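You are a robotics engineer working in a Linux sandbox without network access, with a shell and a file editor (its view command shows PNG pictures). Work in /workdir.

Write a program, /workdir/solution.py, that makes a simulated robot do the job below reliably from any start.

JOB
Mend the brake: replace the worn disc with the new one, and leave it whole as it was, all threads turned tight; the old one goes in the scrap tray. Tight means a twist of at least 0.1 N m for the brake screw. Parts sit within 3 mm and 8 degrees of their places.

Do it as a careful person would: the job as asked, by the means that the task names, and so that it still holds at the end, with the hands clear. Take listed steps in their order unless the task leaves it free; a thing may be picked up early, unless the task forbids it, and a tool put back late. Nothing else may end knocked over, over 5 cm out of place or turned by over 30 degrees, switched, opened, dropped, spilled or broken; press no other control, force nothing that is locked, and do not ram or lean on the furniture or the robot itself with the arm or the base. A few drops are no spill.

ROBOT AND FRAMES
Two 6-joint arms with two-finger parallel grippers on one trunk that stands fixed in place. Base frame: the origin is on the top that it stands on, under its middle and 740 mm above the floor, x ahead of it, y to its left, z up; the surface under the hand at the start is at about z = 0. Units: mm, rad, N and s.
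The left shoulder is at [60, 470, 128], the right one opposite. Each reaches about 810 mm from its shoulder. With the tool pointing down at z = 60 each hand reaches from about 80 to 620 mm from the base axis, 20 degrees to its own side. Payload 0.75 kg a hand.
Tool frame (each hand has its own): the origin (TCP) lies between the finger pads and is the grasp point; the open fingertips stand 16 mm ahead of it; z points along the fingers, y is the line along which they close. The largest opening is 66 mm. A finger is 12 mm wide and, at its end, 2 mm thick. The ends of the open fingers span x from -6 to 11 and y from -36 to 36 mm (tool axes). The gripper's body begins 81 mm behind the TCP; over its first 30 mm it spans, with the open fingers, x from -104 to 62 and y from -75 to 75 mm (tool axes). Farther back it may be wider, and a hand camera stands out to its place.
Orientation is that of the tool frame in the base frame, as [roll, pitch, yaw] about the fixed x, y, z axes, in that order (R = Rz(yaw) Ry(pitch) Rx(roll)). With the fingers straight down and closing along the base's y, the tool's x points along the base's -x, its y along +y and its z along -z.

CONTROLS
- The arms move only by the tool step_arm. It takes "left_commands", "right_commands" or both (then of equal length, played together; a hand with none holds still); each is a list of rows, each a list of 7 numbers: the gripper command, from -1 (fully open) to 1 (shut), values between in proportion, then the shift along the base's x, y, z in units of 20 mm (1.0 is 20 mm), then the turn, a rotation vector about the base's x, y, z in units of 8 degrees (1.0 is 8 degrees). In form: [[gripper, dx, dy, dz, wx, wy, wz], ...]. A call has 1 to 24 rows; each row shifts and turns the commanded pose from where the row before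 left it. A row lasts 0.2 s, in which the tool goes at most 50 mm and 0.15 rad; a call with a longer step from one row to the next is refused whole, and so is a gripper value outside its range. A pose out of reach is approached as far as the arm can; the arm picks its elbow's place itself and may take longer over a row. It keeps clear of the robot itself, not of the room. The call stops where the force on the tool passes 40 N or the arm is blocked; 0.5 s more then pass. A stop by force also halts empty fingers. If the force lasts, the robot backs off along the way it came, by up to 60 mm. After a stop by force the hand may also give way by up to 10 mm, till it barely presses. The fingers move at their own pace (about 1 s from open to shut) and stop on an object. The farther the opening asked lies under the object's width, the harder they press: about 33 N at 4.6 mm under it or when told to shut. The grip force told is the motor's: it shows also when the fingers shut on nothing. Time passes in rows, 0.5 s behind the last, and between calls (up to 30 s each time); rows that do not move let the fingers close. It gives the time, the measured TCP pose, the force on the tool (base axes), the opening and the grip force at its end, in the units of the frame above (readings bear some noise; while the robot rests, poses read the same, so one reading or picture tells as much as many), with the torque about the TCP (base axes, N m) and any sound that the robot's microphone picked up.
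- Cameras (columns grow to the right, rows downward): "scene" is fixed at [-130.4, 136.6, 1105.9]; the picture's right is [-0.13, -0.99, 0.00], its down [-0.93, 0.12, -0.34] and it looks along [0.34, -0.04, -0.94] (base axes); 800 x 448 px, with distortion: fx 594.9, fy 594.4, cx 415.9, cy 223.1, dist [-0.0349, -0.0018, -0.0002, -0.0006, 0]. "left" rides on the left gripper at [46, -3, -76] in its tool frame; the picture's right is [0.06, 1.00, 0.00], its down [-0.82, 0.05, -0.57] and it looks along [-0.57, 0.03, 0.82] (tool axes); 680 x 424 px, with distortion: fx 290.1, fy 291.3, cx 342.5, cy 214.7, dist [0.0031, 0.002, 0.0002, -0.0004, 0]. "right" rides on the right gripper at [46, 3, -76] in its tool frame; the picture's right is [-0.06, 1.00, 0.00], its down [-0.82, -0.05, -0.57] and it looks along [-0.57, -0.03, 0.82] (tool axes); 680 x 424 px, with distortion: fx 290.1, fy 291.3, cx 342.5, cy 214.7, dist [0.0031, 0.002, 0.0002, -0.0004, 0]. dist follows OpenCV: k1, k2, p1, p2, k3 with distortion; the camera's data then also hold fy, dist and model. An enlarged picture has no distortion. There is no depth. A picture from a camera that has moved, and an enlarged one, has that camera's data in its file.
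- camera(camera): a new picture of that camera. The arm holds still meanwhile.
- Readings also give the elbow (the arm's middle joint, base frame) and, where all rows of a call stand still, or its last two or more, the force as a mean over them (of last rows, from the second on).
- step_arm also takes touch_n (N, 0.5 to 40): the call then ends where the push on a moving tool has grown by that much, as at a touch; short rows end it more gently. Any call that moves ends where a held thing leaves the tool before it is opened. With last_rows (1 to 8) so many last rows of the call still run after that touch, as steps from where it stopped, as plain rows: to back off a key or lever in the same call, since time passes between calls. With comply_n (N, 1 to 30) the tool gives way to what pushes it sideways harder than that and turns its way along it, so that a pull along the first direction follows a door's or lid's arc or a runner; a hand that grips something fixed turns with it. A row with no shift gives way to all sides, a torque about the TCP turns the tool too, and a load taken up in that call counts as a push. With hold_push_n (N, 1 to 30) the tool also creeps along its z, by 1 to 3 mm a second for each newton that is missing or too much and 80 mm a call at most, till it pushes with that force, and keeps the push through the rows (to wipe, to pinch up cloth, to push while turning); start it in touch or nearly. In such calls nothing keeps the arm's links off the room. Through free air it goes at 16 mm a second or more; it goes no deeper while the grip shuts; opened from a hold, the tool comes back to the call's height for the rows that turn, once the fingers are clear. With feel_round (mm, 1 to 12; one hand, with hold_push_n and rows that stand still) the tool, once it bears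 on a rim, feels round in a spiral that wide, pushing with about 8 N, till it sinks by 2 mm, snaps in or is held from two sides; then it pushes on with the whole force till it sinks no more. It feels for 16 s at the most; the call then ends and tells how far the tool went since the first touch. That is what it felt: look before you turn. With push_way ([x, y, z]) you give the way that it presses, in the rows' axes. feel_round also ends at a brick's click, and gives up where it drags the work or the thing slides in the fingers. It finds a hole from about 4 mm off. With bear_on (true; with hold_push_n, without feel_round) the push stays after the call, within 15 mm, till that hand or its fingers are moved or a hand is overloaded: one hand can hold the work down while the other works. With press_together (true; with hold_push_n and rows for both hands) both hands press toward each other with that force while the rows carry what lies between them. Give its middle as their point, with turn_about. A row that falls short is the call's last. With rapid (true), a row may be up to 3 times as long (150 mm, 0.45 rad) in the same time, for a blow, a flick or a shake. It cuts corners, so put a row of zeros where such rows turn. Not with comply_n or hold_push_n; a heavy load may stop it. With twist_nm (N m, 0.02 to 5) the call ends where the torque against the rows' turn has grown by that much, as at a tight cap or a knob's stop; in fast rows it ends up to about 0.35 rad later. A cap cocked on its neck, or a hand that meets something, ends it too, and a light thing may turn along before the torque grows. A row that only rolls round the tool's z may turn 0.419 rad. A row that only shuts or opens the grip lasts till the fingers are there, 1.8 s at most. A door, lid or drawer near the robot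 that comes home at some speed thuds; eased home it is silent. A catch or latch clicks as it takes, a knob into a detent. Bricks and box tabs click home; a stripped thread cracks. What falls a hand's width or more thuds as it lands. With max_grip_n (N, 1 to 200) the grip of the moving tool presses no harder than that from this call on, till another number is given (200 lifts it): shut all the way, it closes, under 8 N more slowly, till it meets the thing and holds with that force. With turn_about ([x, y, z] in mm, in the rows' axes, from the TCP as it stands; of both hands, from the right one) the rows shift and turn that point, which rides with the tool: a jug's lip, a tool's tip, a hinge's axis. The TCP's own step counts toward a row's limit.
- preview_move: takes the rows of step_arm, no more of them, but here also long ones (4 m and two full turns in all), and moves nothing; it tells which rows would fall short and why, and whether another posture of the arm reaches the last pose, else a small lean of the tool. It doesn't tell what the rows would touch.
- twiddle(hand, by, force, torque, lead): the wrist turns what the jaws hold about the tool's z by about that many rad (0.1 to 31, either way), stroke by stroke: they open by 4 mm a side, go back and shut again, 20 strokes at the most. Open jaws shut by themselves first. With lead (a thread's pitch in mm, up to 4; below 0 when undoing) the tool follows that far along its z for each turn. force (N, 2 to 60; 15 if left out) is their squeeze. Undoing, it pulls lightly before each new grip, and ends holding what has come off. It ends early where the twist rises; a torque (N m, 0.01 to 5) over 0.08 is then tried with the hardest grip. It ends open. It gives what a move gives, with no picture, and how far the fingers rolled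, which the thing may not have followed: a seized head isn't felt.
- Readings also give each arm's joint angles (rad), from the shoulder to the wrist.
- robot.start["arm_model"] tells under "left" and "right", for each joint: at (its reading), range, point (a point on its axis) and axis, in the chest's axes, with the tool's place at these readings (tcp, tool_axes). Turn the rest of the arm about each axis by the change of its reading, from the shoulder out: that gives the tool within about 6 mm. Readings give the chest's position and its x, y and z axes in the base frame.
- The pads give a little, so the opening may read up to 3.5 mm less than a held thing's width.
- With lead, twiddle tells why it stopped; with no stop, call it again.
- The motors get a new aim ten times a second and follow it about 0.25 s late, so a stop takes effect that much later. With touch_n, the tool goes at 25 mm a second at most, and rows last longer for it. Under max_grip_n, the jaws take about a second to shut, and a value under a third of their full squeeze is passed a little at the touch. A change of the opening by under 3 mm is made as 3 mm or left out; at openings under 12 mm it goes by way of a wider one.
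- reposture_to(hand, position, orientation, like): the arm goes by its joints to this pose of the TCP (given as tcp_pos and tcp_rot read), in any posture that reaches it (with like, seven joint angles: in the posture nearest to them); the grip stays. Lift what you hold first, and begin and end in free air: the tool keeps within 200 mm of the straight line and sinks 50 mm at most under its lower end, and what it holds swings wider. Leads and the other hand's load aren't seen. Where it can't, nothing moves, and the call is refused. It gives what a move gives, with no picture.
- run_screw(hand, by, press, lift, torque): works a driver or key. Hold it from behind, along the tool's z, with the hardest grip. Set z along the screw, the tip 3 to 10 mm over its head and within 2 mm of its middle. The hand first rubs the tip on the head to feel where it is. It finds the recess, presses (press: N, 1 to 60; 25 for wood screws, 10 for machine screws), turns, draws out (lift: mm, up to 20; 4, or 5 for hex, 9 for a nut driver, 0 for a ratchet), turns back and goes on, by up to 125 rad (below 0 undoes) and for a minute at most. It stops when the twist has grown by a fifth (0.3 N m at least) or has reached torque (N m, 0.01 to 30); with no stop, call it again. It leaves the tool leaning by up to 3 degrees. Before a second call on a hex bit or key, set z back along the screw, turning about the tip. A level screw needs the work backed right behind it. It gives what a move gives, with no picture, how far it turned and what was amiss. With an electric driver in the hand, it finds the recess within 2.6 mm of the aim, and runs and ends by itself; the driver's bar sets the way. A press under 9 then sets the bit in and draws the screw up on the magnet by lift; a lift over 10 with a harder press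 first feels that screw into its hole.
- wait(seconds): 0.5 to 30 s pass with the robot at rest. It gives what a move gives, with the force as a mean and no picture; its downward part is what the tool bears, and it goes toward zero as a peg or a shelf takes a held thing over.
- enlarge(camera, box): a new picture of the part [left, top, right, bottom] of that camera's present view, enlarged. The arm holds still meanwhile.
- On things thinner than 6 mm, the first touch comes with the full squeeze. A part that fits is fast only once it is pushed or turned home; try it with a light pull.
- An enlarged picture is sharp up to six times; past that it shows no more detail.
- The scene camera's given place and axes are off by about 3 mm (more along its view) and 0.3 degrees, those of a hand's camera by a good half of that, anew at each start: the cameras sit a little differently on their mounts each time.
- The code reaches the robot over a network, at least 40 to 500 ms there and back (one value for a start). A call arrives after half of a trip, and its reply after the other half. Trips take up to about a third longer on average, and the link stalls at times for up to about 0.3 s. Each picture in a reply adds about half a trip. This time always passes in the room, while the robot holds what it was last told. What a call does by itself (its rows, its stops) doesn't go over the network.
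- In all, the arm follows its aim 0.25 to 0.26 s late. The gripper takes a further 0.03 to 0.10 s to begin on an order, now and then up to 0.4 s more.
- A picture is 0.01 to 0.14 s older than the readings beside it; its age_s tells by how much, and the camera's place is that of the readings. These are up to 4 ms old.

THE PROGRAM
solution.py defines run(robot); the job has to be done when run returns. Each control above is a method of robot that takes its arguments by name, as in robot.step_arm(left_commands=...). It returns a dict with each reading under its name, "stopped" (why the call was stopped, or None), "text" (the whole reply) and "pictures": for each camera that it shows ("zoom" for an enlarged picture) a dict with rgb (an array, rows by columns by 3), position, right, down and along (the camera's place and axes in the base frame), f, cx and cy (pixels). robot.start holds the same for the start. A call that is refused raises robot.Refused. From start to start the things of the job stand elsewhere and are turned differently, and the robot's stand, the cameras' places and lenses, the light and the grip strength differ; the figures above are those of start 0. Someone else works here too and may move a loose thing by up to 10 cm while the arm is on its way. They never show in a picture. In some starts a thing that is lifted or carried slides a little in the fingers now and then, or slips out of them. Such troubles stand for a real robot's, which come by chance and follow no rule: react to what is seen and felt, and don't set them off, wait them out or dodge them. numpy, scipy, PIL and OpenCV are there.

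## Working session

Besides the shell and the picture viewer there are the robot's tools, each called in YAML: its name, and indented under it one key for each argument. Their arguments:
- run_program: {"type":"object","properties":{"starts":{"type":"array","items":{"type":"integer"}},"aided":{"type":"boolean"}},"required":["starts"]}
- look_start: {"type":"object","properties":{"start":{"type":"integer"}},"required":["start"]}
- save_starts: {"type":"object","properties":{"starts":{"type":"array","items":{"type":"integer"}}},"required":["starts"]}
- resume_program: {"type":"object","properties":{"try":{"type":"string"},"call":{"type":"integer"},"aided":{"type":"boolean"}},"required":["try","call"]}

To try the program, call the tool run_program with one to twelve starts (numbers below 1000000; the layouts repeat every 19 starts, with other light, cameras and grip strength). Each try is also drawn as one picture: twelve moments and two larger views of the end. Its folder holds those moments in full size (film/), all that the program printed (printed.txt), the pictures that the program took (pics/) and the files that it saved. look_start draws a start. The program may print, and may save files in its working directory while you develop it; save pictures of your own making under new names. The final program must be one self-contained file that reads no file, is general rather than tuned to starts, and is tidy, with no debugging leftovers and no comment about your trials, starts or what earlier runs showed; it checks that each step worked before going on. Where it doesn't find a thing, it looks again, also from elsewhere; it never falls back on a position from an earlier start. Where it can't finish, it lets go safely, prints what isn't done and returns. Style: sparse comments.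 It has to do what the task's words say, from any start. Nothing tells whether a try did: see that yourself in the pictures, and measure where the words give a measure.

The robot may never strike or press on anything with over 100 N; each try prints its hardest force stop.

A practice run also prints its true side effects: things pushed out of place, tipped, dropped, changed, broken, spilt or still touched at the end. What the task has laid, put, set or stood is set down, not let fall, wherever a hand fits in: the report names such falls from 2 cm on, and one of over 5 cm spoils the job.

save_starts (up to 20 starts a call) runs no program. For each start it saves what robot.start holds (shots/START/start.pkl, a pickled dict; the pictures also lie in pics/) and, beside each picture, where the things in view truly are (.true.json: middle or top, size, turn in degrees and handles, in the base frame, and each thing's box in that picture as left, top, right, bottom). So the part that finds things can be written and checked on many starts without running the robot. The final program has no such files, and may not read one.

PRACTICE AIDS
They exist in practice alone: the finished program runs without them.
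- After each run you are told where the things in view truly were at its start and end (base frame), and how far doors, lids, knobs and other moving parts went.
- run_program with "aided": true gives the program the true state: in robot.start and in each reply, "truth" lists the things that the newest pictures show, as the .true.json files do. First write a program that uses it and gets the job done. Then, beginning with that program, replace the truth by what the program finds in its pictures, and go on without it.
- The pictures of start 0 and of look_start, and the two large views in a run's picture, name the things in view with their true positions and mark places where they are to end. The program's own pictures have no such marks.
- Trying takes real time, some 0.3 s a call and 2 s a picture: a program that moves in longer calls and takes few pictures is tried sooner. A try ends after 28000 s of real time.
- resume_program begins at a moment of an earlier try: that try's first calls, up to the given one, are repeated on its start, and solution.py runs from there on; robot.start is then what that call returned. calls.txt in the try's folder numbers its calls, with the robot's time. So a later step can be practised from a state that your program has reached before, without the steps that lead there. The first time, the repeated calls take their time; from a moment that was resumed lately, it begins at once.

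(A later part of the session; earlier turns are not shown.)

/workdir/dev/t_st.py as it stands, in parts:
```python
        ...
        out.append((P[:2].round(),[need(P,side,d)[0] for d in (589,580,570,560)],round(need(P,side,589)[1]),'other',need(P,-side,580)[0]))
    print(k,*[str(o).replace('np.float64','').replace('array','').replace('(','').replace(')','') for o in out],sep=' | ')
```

```bash
cd /workdir; grep -n "TURNED\|hover tip\|   touch\|RISE\|TROUBLE" runs/068_start80/log.txt | awk -F: '$1>330' | cut -d: -f2- | sed 's/np.float64//g; s/  */ /g' | cut -c1-175 | sed -n '14,50p'
```

```text
 touch [ 0.25 -0.85 -1.67] [-0.8 -3.4 2.2]
TURNED 1 0.75 tip [ 0.17 1.38 -4.89] F [ 2. 4.5 19.5] tw -0.07 roll 2.90 w 22.6 True None 965.2
hover tip [0.45 0.12 9.23] lean 8.2 970.7 screw -1 [2.14 2.5 4. ] ([122.0, -16.0, 98.0], 5.0, 0)
 touch [ 0.15 0.29 -3.24] [ 0.5 -1.2 4.4]
TURNED 1 0.75 tip [-0.44 0.64 -5.04] F [-0.5 -3.5 13.9] tw -0.09 roll 2.90 w 22.6 True None 977.2
hover tip [0.06 0.93 7.33] lean 8.2 985.0 screw -1 [1.21 1.75 4. ] ([122.0, -16.0, 97.0], 94.0, 0)
 touch [ 0.34 1.19 -3.3 ] [-1.5 -5.7 3.5]
TURNED 1 0.75 tip [-1.86 -1.62 -4.57] F [0.7 1. 0. ] tw 0.06 roll 0.78 w 22.6 False stopped in row 15 (right hand): the force on the tool passed its limit 990.3
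hover tip [ 0.09 -0.19 5.9 ] lean 7.9 1005.3 screw -1 [0.28 1. 4. ] ([122.0, -16.0, 97.0], -58.0, 0)
 touch [-0.42 -0.46 -2.83] [-0.3 -4.7 3.7]
TROUBLE tightening the screws stopped in row 1 (right hand): the force on the tool passed its limit at 40 N (the readings are from after the stop); the commanded pose is now t
hover tip [-0. -0.7 7.58] lean 8.4 1037.0 screw -1 [0.28 1. 4. ] ([122.0, -16.0, 97.0], -117.0, 0)
 touch [-1.53 -1.02 -1.48] [ 0.5 -8. 1.8]
TURNED 1 0.75 tip [-3.9 4.2 -1.54] F [ 1.7 3.6 19.4] tw -0.07 roll 2.89 w 22.6 False None 1053.8
hover tip [ 0.27 -0.1 9.14] lean 7.6 1059.9 screw -1 [0. 0.25 4. ] ([122.0, -16.0, 97.0], -174.0, 0)
 touch [-0.07 0.38 0.26] [-0.2 -2.6 5.9]
TURNED 1 0.75 tip [-0.78 -9.42 -0.56] F [ 0.2 -0.7 19.8] tw -0.04 roll 2.89 w 22.6 False None 1076.9
hover tip [0.5 0.52 9.96] lean 7.9 1082.4 screw -1 [0. 0. 4.] ([122.0, -16.0, 96.0], -5.0, 0)
 touch [-0.11 -1.32 -1.05] [-1.7 -7.6 3. ]
TURNED 1 0.75 tip [-1.18 -2.09 -3.79] F [ 0.5 -2.9 18.3] tw -0.36 roll 0.75 w 22.6 True None 1093.9
RISE -0.87 0.83 25 reckoned 0.00 ([122.0, -16.0, 96.0], -137.0, 0) 1099.6
hover tip [-0.36 0.14 7.19] lean 13.0 1116.1 screw 1 [1.21 1.75 4. ] ([128.0, 52.0, 98.0], -86.0, 0)
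 touch [-1.66 -0.98 2.19] [ 0.2 -4.9 6.1]
TURNED 1 0.75 tip [2.53 4.04 1.98] F [ 3.9 4. 19.4] tw -0.08 roll 2.89 w 22.6 True None 1122.6
hover tip [-0. -0.28 9.75] lean 12.7 1128.2 screw 1 [0.28 1. 4. ] ([128.0, 52.0, 97.0], 113.0, 0)
 touch [0.9 1.03 0.58] [ 1.9 -2.3 7. ]
TURNED 1 0.75 tip [ 0.16 1.31 -1.29] F [ 1. -0.9 12.9] tw -0.08 roll 2.89 w 22.6 False None 1145.4
hover tip [0.06 0.04 7.56] lean 12.3 1150.8 screw 1 [0. 0.25 4. ] ([128.0, 52.0, 97.0], -171.0, 0)
 touch [0.94 1.53 0.43] [-1.1 -8.3 1.3]
TURNED 1 0.75 tip [-0.67 1.23 -0.75] F [ 0.1 -1.8 20.1] tw -0.32 roll 2.27 w 22.6 True None 1166.1
RISE -0.42 0.70 23 reckoned 0.00 ([128.0, 52.0, 96.0], -46.0, 0) 1172.4
```

```bash
cd /workdir; ls; ls dev; wc -l dev/bench.py dev/screws.py dev/parts.py dev/job.py; cat mk.sh; cat final.py
```

```text
dev
final.py
lg.sh
mk.sh
pics
runs
shots
solution.py
start0
X9.npy
arm.py
bench.py
dbg.py
drivers.pkl
dv.py
job.py
job0.py
lay.py
layouts.pkl
mock.py
models.py
mont.py
note.py
old
parts.py
screw.py
screws.py
sets.pkl
t1.py
t10.py
t11.py
t12.py
t13.py
t14.py
t15.py
t16.py
t17.py
t18.py
t19.py
t2.py
t20.py
t21.py
t22.py
t23.py
t24.py
t25.py
t26.py
t27.py
t28.py
t29.py
t3.py
t30.py
t31.py
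t32.py
t33.py
t34.py
t35.py
t36.py
t37.py
t38.py
t39.py
t4.py
t5.py
t6.py
t7.py
t8.py
t9.py
t_off.py
t_st.py
t_tau.py
v_core.py
x1.py
x10.py
x11.py
x12.py
x13.py
x14.py
x15.py
x16.py
x16a.py
x17.py
x17a.py
x18.py
x19.py
x2.py
x20.py
x21.py
x22.py
x23.py
x24.py
x25.py
x26.py
x27.py
x28.py
x29.py
x3.py
x4.py
x5.py
x6.py
x7.py
x8.py
x9.py
x_lib.py
  163 dev/bench.py
  388 dev/screws.py
  399 dev/parts.py
  151 dev/job.py
 1101 total
#!/bin/sh
# usage: mk.sh "prelude" files...
pre="$1"; shift
cd /workdir/dev; (cat v_core.py arm.py note.py models.py dbg.py; echo "$pre"; cat "$@") > ../solution.py; cd /tmp; python -c "import sys; sys.path.insert(0,'/workdir'); sys.dont_write_bytecode=True; import solution"
"""Build the clean program: python final.py [target]"""
import sys,re,ast
src=''.join(open('/workdir/dev/'+f).read() for f in 'v_core.py arm.py models.py bench.py screws.py parts.py job.py'.split())
src=''.join(l for l in src.splitlines(True) if not l.rstrip().endswith('# DEV')).replace('FIRST[0]','0').replace(', twist=0.0','')
src=re.sub(r'\n{4,}','\n\n\n',src)
ast.parse(src)
for w in ('log(','note(','TRUTH','DEV','true_screw','TWIST'): assert w not in src,w
open(sys.argv[1] if sys.argv[1:] else '/workdir/solution.py','w').write(src); print(len(src.splitlines()),'lines')
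```

```bash
cd /workdir; (python dev/mock.py 0 0 1 2 3 4 5 6 7 8 9 > /tmp/m0a.txt 2>&1 &) ; python dev/mock.py 0 10 11 12 13 14 15 16 17 18 > /tmp/m0b.txt 2>&1; sleep 20; cat /tmp/m0a.txt /tmp/m0b.txt | grep -v '!!\|saved' | cut -c1-200 | head -70
```

```text
The brake is mended.
== layout 0 sim 1046 s, 654 calls, cpu 10 s {1: np.float64(0.0), -1: np.float64(0.0)} []
The brake is mended.
== layout 1 sim 1040 s, 654 calls, cpu 9 s {1: np.float64(0.0), -1: np.float64(0.0)} []
The brake is mended.
== layout 2 sim 958 s, 609 calls, cpu 7 s {1: np.float64(0.0), -1: np.float64(0.0)} []
The brake is mended.
== layout 3 sim 961 s, 617 calls, cpu 7 s {1: np.float64(0.0), -1: np.float64(0.0)} []
The brake is mended.
== layout 4 sim 1024 s, 651 calls, cpu 11 s {1: np.float64(0.0), -1: np.float64(0.0)} []
The brake is mended.
== layout 5 sim 1046 s, 648 calls, cpu 9 s {1: np.float64(0.0), -1: np.float64(0.0)} []
The brake is mended.
== layout 6 sim 993 s, 612 calls, cpu 8 s {1: np.float64(0.0), -1: np.float64(0.0)} []
The brake is mended.
== layout 7 sim 993 s, 621 calls, cpu 9 s {1: np.float64(0.0), -1: np.float64(0.0)} []
The brake is mended.
== layout 8 sim 1075 s, 660 calls, cpu 10 s {1: np.float64(0.0), -1: np.float64(0.0)} []
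The brake is mended.
== layout 9 sim 981 s, 629 calls, cpu 8 s {1: np.float64(0.0), -1: np.float64(0.0)} []
The brake is mended.
== layout 10 sim 982 s, 620 calls, cpu 9 s {1: np.float64(0.0), -1: np.float64(0.0)} []
The brake is mended.
== layout 11 sim 962 s, 609 calls, cpu 8 s {1: np.float64(0.0), -1: np.float64(0.0)} []
The brake is mended.
== layout 12 sim 1012 s, 628 calls, cpu 7 s {1: np.float64(0.0), -1: np.float64(0.0)} []
The brake is mended.
== layout 13 sim 963 s, 611 calls, cpu 8 s {1: np.float64(0.0), -1: np.float64(0.0)} []
The brake is mended.
== layout 14 sim 984 s, 621 calls, cpu 9 s {1: np.float64(0.0), -1: np.float64(0.0)} []
The brake is mended.
== layout 15 sim 974 s, 607 calls, cpu 8 s {1: np.float64(0.0), -1: np.float64(0.0)} []
The brake is mended.
== layout 16 sim 1034 s, 646 calls, cpu 9 s {1: np.float64(0.0), -1: np.float64(0.0)} []
The brake is mended.
== layout 17 sim 1023 s, 643 calls, cpu 11 s {1: np.float64(0.0), -1: np.float64(0.0)} []
The brake is mended.
== layout 18 sim 1197 s, 781 calls, cpu 16 s {1: np.float64(0.0), -1: np.float64(0.0)} []
```

```bash
cd /workdir; cat dev/job.py dev/bench.py
```

```text
# ---------------------------------------------------------------- the job


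class Job(Fitting):
    def __init__(self, robot):
        super().__init__(robot)
        self.screws = [Screw(1), Screw(-1)]
        self.steps = [("finding the things", self.survey),
                      ("undoing the screws", self.loosen),
                      ("laying the driver down", self.clear_hands),
                      ("taking the cover off", self.open),
                      ("putting the worn disc in the scrap tray", self.discard),
                      ("fitting the new disc", self.renew),
                      ("putting the cover back", self.close),
                      ("tightening the screws", self.fasten),
                      ("putting the driver back", self.return_driver)]

    def loosen(self):
        for screw in self.screws:
            if screw.home != OUT:
                self.undo(screw)

    def clear_hands(self):
        """A new disc that lies awkwardly is moved first, while the driver is not in the way."""
        if self.holder(self.driver) and not self.new.lost and 1.5 < self.plan(self.new, [self.new.T])[0] < np.inf:
            self.put_aside(self.new)
        self.return_driver()

    def open(self):
        for part in self.layers:
            if self.aloft(part) or self.holder(part) or part.lost:
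                self.put_aside(part)
        if self.came_apart():
            raise Failed("the plate has slipped out")

    def discard(self):
        if not self.scrapped(self.worn):
            self.scrap(self.worn)
        if not self.scrapped(self.worn):
            raise Failed("the worn disc is not in the tray")

    def renew(self):
        if not self.new.seated:
            self.mount(self.new)

    def close(self):
        """The housing lies loose on the plate, and is set right by itself if its screws are off the posts."""
        if self.housing in self.layers and self.aloft(self.housing) and not self.plate.seated:
            self.put_aside(self.housing)
        for part in self.layers[::-1]:
            if not part.seated:
                self.mount(part)
        if self.came_apart():
            raise Failed("the plate has slipped out")
        self.housing.T, self.layers[:] = self.layers[0].T, [self.housing, self.plate]
        if self.misfit(self.housing) > 1.3:
            self.straighten(self.housing)

    def fasten(self):
        """The first screw is only started, so that the cover can still shift for the second."""
        self.run_in(self.screws[0], 1.5)
        for screw in self.screws[::-1]:
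            if screw.home != IN:
                self.tighten(screw)

    def withdraw(self):
        """Get the hands out of whatever they were at, set a held part down and park."""
        for arm in sorted(self.arms, key=lambda arm: arm.load is not None):
            with suppress(Failed, self.robot.Refused):
                if isinstance(arm.load, Part):
                    self.unload(arm)
                elif not arm.load and np.linalg.norm(arm.tip - tip_of(arm.rest)) > 40:
                    arm.grip(min(OPEN, max(arm.opening, arm.width + 10)))
                    arm.move(arm.first([backed(arm.true, by) for by in (115, 50, 20, 0)]), 20)
            with suppress(Failed, self.robot.Refused):
                self.park(arm)

    def look_again(self):
        """Find the motor again, and the thing that was being handled."""
        thing, body = self.busy, self.motor.body
        if self.motor.T is None or thing is self.motor:
            return
        with suppress(Failed, self.robot.Refused):
            self.motor.body = BARE
            self.find_motor()
        self.motor.body = body
        with suppress(Failed, self.robot.Refused):
            if thing is self.driver and not self.holder(thing):
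                self.find(thing)
            elif not self.holder(thing):
                self.trace(thing)
                if thing is self.cover and self.came_apart():
                    self.trace(self.plate)

    def work(self):
        """Go through the steps; gives those that are left undone."""
        at, failures = FIRST[0], [0] * len(self.steps)
        while at < len(self.steps):
            name, step = self.steps[at]
            try:
                step()
                at += 1
                save("step%d" % at, self)  # DEV
            except (Failed, self.robot.Refused) as trouble:
                print(f"{name}: {trouble}")
                log("TROUBLE", name, trouble, max(a.reply["clock"] for a in self.arms)); traceback.print_exc(file=LOGF)  # DEV
                if STOP[0] or max(a.reply["clock"] for a in self.arms) > 2600 or sum(failures) > 9: raise  # DEV
                failures[at] += 1
                if failures[at] > 6:
                    break
                if step == self.open and self.cover.seated and failures[at] == 2:
                    at = 1
                    for screw in self.screws:
                        screw.place(THREAD, 0, THREAD)
                self.withdraw()
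                self.look_again()
        return [name for name, _ in self.steps[at:]]

    def give_up(self):
        self.withdraw()
        with suppress(Failed, self.robot.Refused):
            self.return_driver()
        for arm in self.arms:
            with suppress(Failed, self.robot.Refused):
                if arm.load:
                    self.abandon(arm)
        self.withdraw()

    def abandon(self, arm):
        """Lower whatever is still held till it touches, and open."""
        place = np.array([self.motor.middle[0] + 30, 0.55 * arm.rest[1, 3], 0])
        tilt = np.radians(45 * (arm.load is self.driver and from_behind(arm)))
        poses = [leaning(place, toward, tilt, 0) for toward in np.radians(range(0, 360, 45))]
        T = arm.first([raised(T, 30 - apply(T @ arm.hold, arm.load.corners)[:, 2].min()) for T in poses])
        self.go(arm, T)
        for z in range(5, 50, 5):
            if arm.force[2] < 10:
                arm.follow([raised(T, -z)])
        arm.load = None
        arm.grip(OPEN)


def run(robot):
    robot = Spy(robot)  # DEV
    job = Job(robot)
    left = job.work()
    if left:
        job.give_up()
    print("Not done: " + "; ".join(left) if left else "The brake is mended.")


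# ---------------------------------------------------------------- finding things

LOOKOUTS = [(270, 230, 0), (270, 40, 0), (220, 330, 90), (140, 330, 150), (250, 150, -60)]  # x, outward, camera's azimuth
STEADY = (0.15, 0.15, 0.02, 0.03, 0.03, 0.08)  # what is left of the motor's spread after a short move


class Bench:
    """The arms, the cameras and what is known of the things on the table."""

    def __init__(self, robot):
        self.robot = robot
        self.arms = [Arm(robot, side) for side in ("left", "right")]
        self.scene = Camera(robot, "scene")
        self.motor = Thing("motor", WHOLE, (0, 0, 90), (90, 90), (8, 8, 8, 3, 3, 4), range(0, 180, 7), self.motor_guesses, 0.6)
        self.driver = Thing("driver", DRIVER, (0, 0, 150), (15, 25), (8, 8, 8, 4, 4, 6), (0, -3, 3, -6, 6, -10, 10),
                            driver_guesses, 0.45, 12, 1.0)
        self.tray = Thing("tray", TRAY, (0, 0, 25), (25, 25), (8, 8, 6, 2, 2, 6), range(0, 180, 7),
                          by_colour("red", 18, 4000, 30000), 0.5)
        self.worn, self.new = (Part(name, DISC, -4, -2.5, 46, 8, 0.7, [(a, 0) for a in range(0, 360, 10)], range(-68, 37, 4), [0],
                                    range(0, 90, 10), colour and by_colour(colour, 12, 450, 3000, 10))
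                               for name, colour in (("worn disc", None), ("new disc", "orange")))
        self.cover, self.housing, self.plate = (
            Part(name, body, foot, *measures, [(a + b, (a / wide) ** 2) for a in range(-wide, wide + 1, 7) for b in (0, 180)],
                 range(0, 37, 4), [0, -4, 4], range(0, 180, 7), colour and by_colour(colour, 25, 900, 7000, -foot))
            for name, body, colour, foot, *measures, wide in (("cover", COVER, "green", 84, 85.5, 50, 8, 4.5, 28),
                                                              ("housing", HOUSING, "green", 92, 102.5, 38, 5, 2.8, 42),
                                                              ("plate", PLATE + BORES, None, 84, 85.5, 50, 8, 1.7, 28)))
        self.layers = [self.cover]  # the housing goes along on the plate, unless they come apart
        self.worn.seated = self.cover.seated = self.housing.seated = self.plate.seated = True
        self.rack = None  # where the driver belongs, while it is away
        self.missed = []  # where hands have stood in vain for a part
        self.refuge = None  # where the part in the hand can be set down
        self.busy = self.motor  # the thing that is being handled

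    def motor_guesses(self, view):
        if self.motor.body is BARE:
            return [pose((x, y, 0)) @ self.motor.T for x in range(-90, 91, 30) for y in range(-90, 91, 30)]
        return patches(view, "green", 103, 900, 14000)

    def clutter(self, thing):
        """Known things that may be taken for a part: the shiny tray for its colour, the others for its outline."""
        if thing is self.new and thing.T is None and not self.tray.lost:
            return [(self.tray.T, TRAY)]
        loose = [other for other in (self.driver, self.new, self.worn, self.layers[0]) if not (other.lost or other.seated or self.holder(other))]
        known = thing in (self.worn, self.plate)
        return [(np.eye(4), TRUNK), (self.motor.T, BARE[1:]), *((other.T, other.body) for other in loose)] if known else []

    def spot(self, thing, camera, view):
        """Look closer at whatever may be the thing in a wide view."""
        last, clutter = np.array([150.0, 0, 0]) if thing.T is None else thing.middle, self.clutter(thing)
        guesses = [T for T in thing.guesses(view.without(clutter)) if thing.off(T, 0) < WORKSPACE]
        guesses.sort(key=lambda T: 0 if thing.guesses == thing.outlines else thing.off(T, last))
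        for _ in range(6):
            if not guesses:
                break
            place = apply(guesses[0], thing.pivot)
            here = [T for T in guesses if thing.off(T, place) < 40]
            guesses = [T for T in guesses if thing.off(T, place) >= 40]
            close = camera.picture(np.vstack([apply(T, thing.corners) for T in here]), 1.3).without(clutter)
            here = [T for T in thing.guesses(close) if thing.off(T, place) < 40] or here
            T = thing.fit(close, here, 16, turns=thing.turns, least=0.75 if thing in (self.new, self.worn, self.plate) else None)
            if T is not None:
                if thing is not self.driver and thing.T is not None and T[:3, 0] @ thing.T[:3, 0] < 0:
                    T = rolled(T, np.pi)
                doubtful = close.T[:3, 3] - place if camera is self.scene else UP
                thing.T, thing.lost = thing.settled(T, doubtful), False
                return True
        return False

    def lookouts(self, near):
        """Cameras to search with: a hand's over a likely place, the fixed one, and the hands' from several sides."""
        free = [arm for arm in self.arms if not arm.load]
        for arm in free:
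            arm.opening = OPEN
        for roll in () if near is None else (1.6, -1.6):
            arm = min(free, key=lambda arm: np.linalg.norm(arm.points[0] - near))
            with suppress(Failed):
                self.go(arm, arm.stance(near * (1, 1, 0), np.array([-25, 0, 230]), roll, 0.05))
                yield arm
        self.park(*free)
        yield self.scene
        for (x, out, azimuth), arm in product(LOOKOUTS, free):
            side = np.sign(arm.rest[1, 3])
            T = hand_pose((x, side * out, 250), side * np.radians(azimuth))
            if arm.reach(T) is not None:
                self.go(arm, T, 200)
                yield arm

    def find(self, *things, near=None):
        """Gives the camera that found the last of the things."""
        for thing in things:
            thing.lost = True
        for camera in self.lookouts(near):
            view = camera.picture()
            things = [thing for thing in things if not self.spot(thing, camera, view)]
            if not things:
                return camera
        raise Failed("not found: " + ", ".join(thing.name for thing in things))

    def other(self, arm):
        return self.arms[arm is self.arms[0]]

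    def holder(self, thing):
        return next((arm for arm in self.arms if arm.load is thing), None)

    def park(self, *arms):
        for arm in arms:
            if np.linalg.norm(arm.tip - tip_of(arm.rest)) > 40:
                arm.travel(arm.rest)

    def go(self, arm, T, level=135.0):
        """Travel with the other arm out of the way."""
        self.park(self.other(arm))
        arm.travel(T, level)

    def align(self, arm, view, reach, others=()):
        """Correct an arm's readings by how its camera sees the motor."""
        M = self.motor.T
        for reach, doubt, least in [(reach, 1, None), (45, 1, None)] if reach else [(0, STEADY, 0.75), (0, 0.35, None), (25, 1, None)]:
            T = self.motor.fit(view, [M], reach, others, (0, -4, 4, -8, 8) if reach else (0,), doubt, least)
            if T is not None and arm.trusted and self.motor.differs(T, 20, 6):
                self.motor.T = flat(*apply(T, self.motor.pivot)[:2], 0, heading(T))
                raise Failed("the motor has moved")
            if T is not None:
                arm.correct(M @ inv(T) @ arm.true)
                view.T = arm.eye
                return view
        raise Failed("the motor is not where it was")

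    def sight(self, arm, reach, others=()):
        marks = apply(self.motor.T, np.vstack([oblong(60, 50, 14), oblong(46, 31, 100)]))
        return self.align(arm, arm.picture(marks, 1.05 + reach / 60), reach, others)

    def overlook(self, arm, roll):
        self.go(arm, arm.stance(self.motor.middle + 22 * UP, np.array([-25, 0, 100]), np.clip(roll, -2.7, 2.7), 0.05))

    def find_motor(self):
        """Find the motor; if it stands somewhere new, let both hands see it there."""
        before = self.motor.T
        if self.find(self.motor) is not self.scene:
            self.find(self.motor, near=self.motor.middle)
        if before is not None and not self.motor.differs(before, 8, 5):
            self.motor.T = before
            return False
        self.motor.T = flat(*self.motor.middle[:2], 0, heading(self.motor.T))
        for arm in self.arms:
            arm.trusted = False
            for roll in (0.0, 1.2, -1.2) * (arm.load is None):
                self.overlook(arm, roll)
                with suppress(Failed):
                    self.sight(arm, 25)
                    break
        self.park(*self.arms)
        return True

    def survey(self):
        for arm in self.arms:
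            arm.reposture(arm.reach(arm.rest))
        if all(self.find_motor() for _ in range(4)):
            raise Failed("the motor keeps moving")
        self.find(self.tray, self.driver, self.new)
```

```bash
cd /workdir; (python dev/mock.py 0.004 0 1 2 3 4 5 6 7 8 9 > /tmp/m1a.txt 2>&1 &) ; (python dev/mock.py 0.004 10 11 12 13 14 15 16 17 18 > /tmp/m1b.txt 2>&1 &); cat dev/screws.py
```

```text
# ---------------------------------------------------------------- the driver

ACROSS, ALONG = 119.0, 114.5  # where the two grips lie on the handle
NARROW = 26.5  # an opening that just clears it


def crosswise(depth, back=0.0, side=0.0):
    """A hand across the driver's waist, its fingertips depth past the axis, in the driver's frame."""
    R = rot((0, -back, 0)) @ np.c_[UP, (0, 1, 0), (-1, 0, 0)]
    return flat(0, 0, 0, side) @ pose((-depth, 0, ACROSS) - R @ (PAD, 0, TIP), R)


def gape(side):
    return 35 - 5 * np.sin(abs(side))


def room_beside(side, opening=NARROW):
    """The depth to which the lower finger of a leaning hand clears the board and its rails."""
    sin, cos, outer = np.sin(abs(side)), np.cos(side), opening / 2 + 1.65
    board = (14.5 - outer * sin) / cos
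    rail = 11 * cos - 20.5 * sin + (20.5 * cos + 11 * sin - outer) / 0.45
    return min(10.0, min(board, rail) - sin)


def lengthwise(turn):
    """A hand that holds the driver from behind, its fingertips against the collar."""
    return flat(0, 0, 0, turn) @ pose((-PAD, 0, ALONG + TIP), np.diag([1.0, -1.0, -1.0]))


def from_behind(arm):
    return arm.hold[2, 2] < -0.7


def askew(arm):
    """Whether a driver held from behind has worked its way toward the pads' edge, or tilted."""
    return abs(apply(arm.hold, ALONG * UP)[0] - PAD) > 6 or lean(arm.hold) > 9


def hinged(T, by):
    """A hand turned about the line between its fingertips."""
    return T @ pose(FINGERTIPS, rot((0, by, 0))) @ pose(-FINGERTIPS)


def swayed(D, widest):
    return [spun(D, (0, 0, 150), turn) for turn in np.radians(sorted(range(-widest, widest + 1, 3), key=abs))]


class Passing(Bench):
    """One hand picks the driver up across its waist; the other takes it over from behind, to turn it."""

    def see_driver(self, arm, D, reach=0, slide=0, holder=None, views=None):
        """The driver's pose near D. Its bands look alike from behind, so fits start all along it."""
        def strayed(T):
            return np.linalg.norm(apply(inv(D) @ T, np.outer((40, 200), UP))[:, :2], axis=1).max()

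        views, pivot, fits, leeway = views or [arm.picture()], self.driver.pivot, [], 10 + 1.5 * reach
        fingers = [Solid("finger", [apply(inv(holder.hold), f.points)], 0) for f in finger_bulk(holder.width)] if holder else []
        for reach, widest, rolls in ((reach, 9 * (reach > 15), [0]), (reach + 8, 9, [0, -22, 22, 45]), (reach + 20, 18, [0, 45])):
            near = locate(views[0], DRIVER + fingers, swayed(D, widest), self.driver.spread, (), reach, pivot)[0] if reach else D
            fits += [fit_pose(views, DRIVER, rolled(backed(near, z), roll), (3, 3, 4, 2, 2, 6), [(near, fingers)], (12, 6, 3, 2), pivot)
                     for z in np.arange(-slide, slide + 1, 3) for roll in np.radians(rolls)]
            T, share, count = best_fit(fits, lambda T: 1 - min(1, strayed(T) / leeway) ** 2 / 4)
            if share > 0.8:
                break
        log("  driver %.2f %d" % (share, count), len(fits), apply(inv(arm.true) @ T, [(0, 0, 0), (0, 0, ALONG)]).ravel(), "roll %.0f" % np.degrees(heading(inv(D) @ T)), "w", arm.width, arm.reply["clock"])  # DEV
        if share < 0.55 or count < 20:
            raise Failed("the driver is not where it should be")
        if holder:
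            holder.hold = rolled(holder.hold, heading(inv(D) @ T))
        return T

    def check_hold(self, arm, slide=0, views=None):
        """See how the driver sits in the hand. From behind, the opening tells best how far it stands out."""
        views = views or [arm.picture()]
        D = self.see_driver(arm, arm.true @ arm.hold, 0, slide, None, views)
        if from_behind(arm):
            out = (inv(arm.true) @ D)[2, 3] - ALONG - TIP
            D = backed(D, np.clip(out, -0.5, 1 + 1.2 * max(0, arm.width - 22.4)) - out)
            D = fit_pose(views, DRIVER, D, (3, 3, 0.03, 2, 2, 1), (), (10, 5, 3, 2), self.driver.pivot)[0]
            log("    held", apply(inv(arm.true) @ D, [(0, 0, 0), (0, 0, ALONG)]).ravel(), "roll %.0f" % np.degrees(wrap(heading(inv(arm.true) @ D), np.pi / 2)))  # DEV
        arm.hold = inv(arm.true) @ D
        return D

    def grip_driver(self, arm, D, H, opening, holder=None, deeper=0.0):
        """Close a hand across the driver from 70 mm off, looking on the way. Narrowed, it may go deeper first."""
        up = D[:3, 0]
        D = holder.true @ holder.hold if holder else D
        for back, reach, within in ((30, 25, 2.0), (5, 8, 1.0), (0, None, 1.0)):
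            D = D if reach is None else self.see_driver(arm, D, reach, 0, holder)
            T = facing(D, up) @ H
            arm.opening = opening
            if back:
                arm.move(backed(T, back + 2), 20)
            arm.settle(backed(T, back), within, 1.5 * within, 2.5, 6 if back else 3)
        log("  gripping", *arm.miss(T), arm.force)  # DEV
        if np.linalg.norm(arm.miss(T)[0]) > 5 + deeper / 2:
            raise Failed("the driver was missed")
        if deeper > 1.5:
            arm.grip(NARROW)
            arm.follow([backed(T, -deeper)])
            log("  deeper", *arm.miss(backed(T, -deeper)), arm.force, arm.width, "q1 %.3f" % arm.q[0])  # DEV
        if opening > 42:
            holder.limit_grip(6)
        arm.grip(0)
        if opening > 42:
            holder.limit_grip(200)
        if not 19 < arm.width < (27.5 if holder else 31):
            raise Failed("the driver was missed")
        arm.load, arm.hold = self.driver, inv(arm.true) @ D
        return facing(D, up)

    def approach(self, arms, D, spare):
        """The best arm for picking the driver up, and its lean backward and sideways."""
        def cost(choice):
            arm, back, side = choice
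            far = np.linalg.norm(arm.rest[:3, 3] - D[:3, 3]) / 1000 - bool(self.rack and self.rack[0] is arm)
            return far + abs(side) + 1.5 * back + max(0, 4.5 - room_beside(side)) / 5

        for arm, back, side in sorted(product(arms, np.radians(range(0, 31, 5)), np.radians(range(-60, 61))), key=cost):
            if all(arm.reach(backed(D @ crosswise(room_beside(side), back, side), by), spare) is not None for by in (0, 60)):
                return arm, back, side
        raise Failed("the driver is out of reach")

    def pick_driver(self):
        D = facing(self.driver.T, UP)
        arm, back, side = self.approach(self.arms, D, 0.0)
        arm.opening, arm.focus = OPEN, FINGERTIPS
        self.go(arm, backed(D @ crosswise(0, back, side), 60))
        D = facing(self.see_driver(arm, D, 25), UP)
        arm, back, side = self.approach([arm], D, 0.022)
        depth = room_beside(side, gape(side))
        log("pick", arm.side, np.degrees([back, side]), gape(side), depth, room_beside(side))  # DEV
        D = self.grip_driver(arm, D, crosswise(depth, back, side), gape(side), None, room_beside(side) - depth)
        self.rack = self.rack or (arm, D, back, side, (arm.offset, arm.shift))
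        arm.move(raised(arm.true, 40), 15)
        self.check_hold(arm)
        return arm

    def meeting(self, giver):
        """Where the driver is passed, with its x toward one arm and its handle toward the other; and that other's grip."""
        side = np.sign(giver.rest[1, 3])
        x, z = unit(np.array([[0, side, 1.0], [0, -side, 1.0]]))
        P = pose(np.array([235, 0, 260]) - 140 * z, np.c_[x, np.cross(z, x), z])
        return P, max((lengthwise(turn) for turn in (np.pi / 2, -np.pi / 2)), key=lambda K: (P @ K)[0, 0])

    def pass_on(self, giver):
        taker = self.other(giver)
        P, K = self.meeting(giver)
        self.go(giver, P @ inv(facing(giver.hold, -UP)))
        D, toward, views = self.check_hold(giver), -giver.true[:3, 2], []
        taker.opening, taker.focus = 50, FINGERTIPS
        taker.travel(facing(D, toward) @ K @ pose((22, 0, -130)), 250)
        for back, reach, within in ((85, 25, 2.0), (30, 8, 1.2), (3, 0, 1.0), (0, 0, 0.7), (-1, 0, 0.7), (-2, 0, 0.7)):
            views = [taker.picture()] + views[:1] * (back < 30)
            D = self.see_driver(taker, D, reach, 9, giver, views)
            T = backed(facing(D, toward) @ K, back)
            if back > 0:
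                taker.move(backed(T, 3), 20)
            taker.settle(T, within, 1.5 * within, 1.5 * within, 6)
            taker.opening = 42
            if back <= 0 and np.linalg.norm(taker.miss(T)[0]) < 3:
                log("  taking", *taker.miss(T), "roll %.0f" % np.degrees(wrap(heading(inv(taker.true) @ D), np.pi / 2)))  # DEV
                if 19 < taker.grip(0) < 26.5 - back:
                    break
                taker.grip(42)
        else:
            raise Failed("the driver was not taken over")
        taker.load, taker.hold, giver.load = self.driver, inv(taker.true) @ D, None
        giver.grip(48)
        giver.move(backed(giver.true, 55), 20)
        giver.travel(giver.rest, 200)
        self.check_hold(taker, 6)
        return taker

    def pass_back(self, holder):
        """A driver that has worked toward the pads' edge is pushed back between them by the closing fingers."""
        arm = self.other(holder)
        _, _, back, side, _ = self.rack
        (P, K), H = self.meeting(arm), crosswise(room_beside(side), back)
        holder.focus = FINGERTIPS
        self.go(holder, P @ K)
        D = facing(self.check_hold(holder), (holder.true @ inv(K))[:3, 0])
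        off = apply(inv(D) @ holder.true, (PAD, 0, TIP))[1]
        H = pose((0, off / 2, 0)) @ H
        arm.opening, arm.focus = 48 + abs(off), FINGERTIPS
        arm.travel(backed(D @ H, 70), 220)
        self.grip_driver(arm, D, H, 38 + abs(off), holder)
        holder.load = None
        holder.grip(44)
        holder.move(backed(holder.true, 115), 25)
        holder.travel(holder.rest, 250)
        self.check_hold(arm)
        return arm

    def fetch_driver(self):
        """Gives the arm that holds the driver ready for turning. One that has swung far in a grip across it is picked up anew."""
        self.busy, arm = self.driver, self.holder(self.driver)
        if arm and not from_behind(arm) and self.check_hold(arm)[:3, 2] @ arm.true[:3, 2] < -0.4:
            self.return_driver()
        arm = self.holder(self.driver) or self.pick_driver()
        if from_behind(arm) and askew(arm):
            arm = self.pass_back(arm)
        return arm if from_behind(arm) else self.pass_on(arm)

    def return_driver(self):
        if not self.rack:
            return
        self.busy = self.driver
        arm = self.holder(self.driver) or self.pick_driver()
        arm = self.pass_back(arm) if from_behind(arm) else arm
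        picker, D, back, side, errors = self.rack
        if arm is picker:
            arm.offset, arm.shift = errors
        level = D @ inv(facing(arm.hold, inv(crosswise(0, back, side))[:3, 0]))
        T = arm.first([hinged(level, by) for by in sorted(np.arange(-0.4, 0.45, 0.05), key=abs)], -0.01)
        sag = ACROSS * np.linalg.norm(rotvec(inv(T) @ level))
        self.go(arm, raised(T, 25 + sag))
        arm.settle(raised(T, 12 + sag), 1.5, 3, 1.5, 6)
        arm.follow([raised(T, z) for z in np.r_[np.arange(8 + sag, 0, -4), 0, -3]])
        log("  laid", *arm.miss(T), arm.force)  # DEV
        arm.load, self.driver.T = None, D
        arm.grip(gape(side))
        arm.move(backed(arm.true, 45), 15)
        self.driver.T = self.see_driver(arm, D, 10)
        if self.driver.off(D, self.driver.middle) > 25:
            raise Failed("the driver did not stay in its place")
        self.rack = None
        self.park(arm)


# ---------------------------------------------------------------- the screws

ROLL = 2.9  # the wrist's travel either way in a stroke
IN, OUT = 1, -1
PRESS = 15.0
TIGHT = 0.28  # N m at the wrist: what the job asks, the wrist's own friction and a margin
GUARD = 0.35  # N m that end a fast stroke
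GAIN, FULL = 0.75, 0.93  # how far a stroke moves a screw: as a rule, and at the most


class Screw:
    """How far a screw stands over its seat: as reckoned, at the least and at the most."""

    def __init__(self, end):
        self.end, self.misses = end, 0
        self.place(0, 0, 0)

    def place(self, rise, least, most):
        self.rise, self.least, self.most = np.clip([rise, least, most], 0, THREAD)
        self.home = None  # the way in which it has been turned to the end

    def turned(self, way, gain):
        self.place(self.rise - way * gain, self.least - FULL * (way == IN), self.most + FULL * (way == OUT))

    def finish(self, way):
        self.place(*[THREAD * (way == OUT)] * 3)
        self.home = way


def head_rise(view, T, end):
    """How far a screw's head stands over the flange of a housing at T, seen from aside."""
    fits = (fit_pose([view], HEAD, T @ flat(end * PITCH, 0, z), (0.2, 0.2, 2, 0.3, 0.3, 0.1), [(T, COVER[:3])], (6, 3, 2), HEAD_TOP * UP)
            for z in np.arange(0, 4.6, 0.75))
    return (inv(T) @ best_fit(fits)[0])[2, 3]


class Screwing(Passing):
    def head(self, screw):
        return apply(self.motor.T, (screw.end * PITCH, 0, HEAD_TOP + screw.rise))

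    def watch_tip(self, arm, reach, slide=0):
        """See the driver in the hand and the motor behind it."""
        marks = np.vstack([apply(self.motor.T, oblong(55, 45, 76)), apply(arm.true @ arm.hold, (0, 0, 30))])
        close = arm.picture(marks, 1.1 + reach / 60)
        D = self.check_hold(arm, slide, [close, arm.picture()] if slide else [close])
        arm.focus = arm.hold[:3, 3]
        self.align(arm, close, reach, [(D, DRIVER)])

    def tip_from(self, arm, point):
        return apply(arm.true, arm.focus) - point

    def set_on(self, head, roll):
        """Bring the bit over a screw's head, with the wrist at a roll."""
        for _ in range(2):
            arm = self.fetch_driver()
            arm.focus = arm.hold[:3, 3]
            if np.linalg.norm(self.tip_from(arm, head)) < 22:
                arm.wind(roll)
            else:
                self.go(arm, arm.stance(head + 26 * UP, arm.focus, roll), 122)
                self.watch_tip(arm, 25, 3)
                arm.move(arm.stance(head + 10 * UP, arm.focus, roll))
            self.watch_tip(arm, 0)
            if not askew(arm):
                break
        height = np.clip(self.tip_from(arm, head)[2], 5.5, 8)
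        arm.settle(arm.stance(head + height * UP, arm.focus, arm.roll), 0.9, 2.5, 2.0, 6)
        return arm

    def stroke(self, screw, start, way, gain, turn):
        """Lower the bit by the shoulder alone, bring the wrist's axis over it, press, turn and draw out.

        Gives what turn gives, or None where the bit was off the screw."""
        head = self.head(screw)
        arm = self.set_on(head, start)
        log("hover tip", self.tip_from(arm, head), "lean %.1f" % lean(arm.true), arm.reply["clock"], "screw", screw.end, np.array([screw.least, screw.rise, screw.most]), true_screw(head))  # DEV
        J, free, height = arm.leverage[:3], arm.q + arm.bias, self.tip_from(arm, head)[2]
        lift, push = np.eye(6)[1] / J[2, 1], J.T @ arm.true[:3, 2] / STIFFNESS
        shift = np.r_[np.linalg.solve(J[:, :3], arm.true[:3, :2] @ arm.focus[:2]), 0, 0, 0]
        touch = free - np.sign(lift) * FRICTION_BAND - (height + 2.5) * lift + 3 * push
        arm.play([arm.command(q) for q in ((free + touch) / 2, touch, touch)])
        log("   touch", self.tip_from(arm, head), arm.force)  # DEV
        (x, y, z), outcome = self.tip_from(arm, head), None
        if np.hypot(x, y) < 3 and -7.5 < z < 4.5:
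            firm = touch + np.where(lift, PRESS - np.clip(arm.force[2], 2, 20), PRESS - 5) * push
            arm.play([arm.command(firm + shift + FRICTION_BAND * np.clip(shift / 0.004, -1, 1) * (lift == 0))])
            outcome = turn(arm)
            outcome = outcome if self.tip_from(arm, head)[2] > z - 5 else None
            screw.turned(way, gain * (outcome is not None))
            log("TURNED", way, gain, "tip", self.tip_from(arm, head), "F", arm.force, "tw %.2f" % arm.twist, "roll %.2f" % arm.roll, "w", arm.width, outcome, arm.stopped and arm.stopped[:70], arm.reply["clock"])  # DEV
        clear = 12 if outcome is None or arm.stopped else max(2.5, self.tip_from(arm, head)[2] + 5)
        slack = arm.spin * np.sign(arm.twist) * (0.06 + min(0.15, abs(arm.twist) / 4))
        up = np.r_[free[:5], arm.q[5] + slack] + np.sign(lift) * FRICTION_BAND + (clear + 2 - height) * lift
        for _ in range(4):
            arm.play([arm.command(up)] * 2)
            if self.tip_from(arm, head)[2] > clear:
                break
            up += 3 * lift
        if arm.astray:
            arm.reposture(np.r_[up[:5], arm.q[5]])
        screw.misses = (screw.misses + 1) * (outcome is None)
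        if screw.misses % 6 == 5:
            raise Failed("the bit does not stay on a screw")
        return outcome

    def whirl(self, screw, start, gain, *ways):
        """A fast stroke. False where it met resistance."""
        return self.stroke(screw, start, ways[-1], gain, lambda arm: all(arm.wind(way * ROLL, 0.29, twist_nm=GUARD) for way in ways))

    def snug(self, screw, twist):
        """A stroke in steps. True where the screw holds against a twist."""
        def turn(arm):
            return any(arm.wind(roll) and -arm.twist > twist for roll in np.linspace(-ROLL, ROLL, 20)[1:])

        return self.stroke(screw, -ROLL, IN, GAIN, turn)

    def measure(self, screw):
        """See from aside how far a screw's head stands over its seat."""
        arm, M, head = self.fetch_driver(), self.motor.T, self.head(screw)
        away, arm.focus = unit((arm.points[0] - head) * (1, 1, 0)), arm.hold[:3, 3]
        self.go(arm, arm.stance(head + 26 * UP + 150 * away, arm.focus, np.sign(arm.roll) * np.pi / 2, 0.05), 122)
        view = self.align(arm, arm.picture(apply(M, oblong(50, 36, 90)), 1.45), 21, [(arm.true @ arm.hold, DRIVER)])
        rise = head_rise(view, M, screw.end)
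        log("RISE %.2f" % rise, "reckoned %.2f" % screw.rise, true_screw(head), arm.reply["clock"])  # DEV
        screw.place(rise, rise - 1.2, rise + 1.7)
        return screw.rise

    def undo(self, screw):
        """A loose screw catches its thread again as the bit goes in, and comes free only after a good turn inward.
        So every stroke that may begin on a loose screw begins with such a turn."""
        for _ in range(5):
            while screw.most < THREAD - 0.2:
                self.whirl(screw, ROLL, GAIN, OUT)
            if self.measure(screw) > 1.8:
                strokes = round((THREAD + 0.8 - screw.rise) / 0.5)
                for _ in range(strokes + 5):
                    strokes -= bool(self.whirl(screw, 0.35, 0.5, IN, OUT))
                    if not strokes:
                        return screw.finish(OUT)
        raise Failed("a screw does not come undone")

    def run_in(self, screw, till):
        """Fast strokes, as long as the screw is sure to stand higher than till."""
        while screw.least > till:
            if self.whirl(screw, -ROLL, GAIN, IN) is False:
                break

    def tighten(self, screw):
        for twist in np.linspace(TIGHT, 0.2, 4):
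            self.run_in(screw, FULL)
            held = any(self.snug(screw, twist) for _ in range(3))
            if self.measure(screw) < 1.5 and held:
                return screw.finish(IN)
            if screw.rise > 2.2 and held:
                self.undo(screw)
        raise Failed("a screw does not get tight")
```

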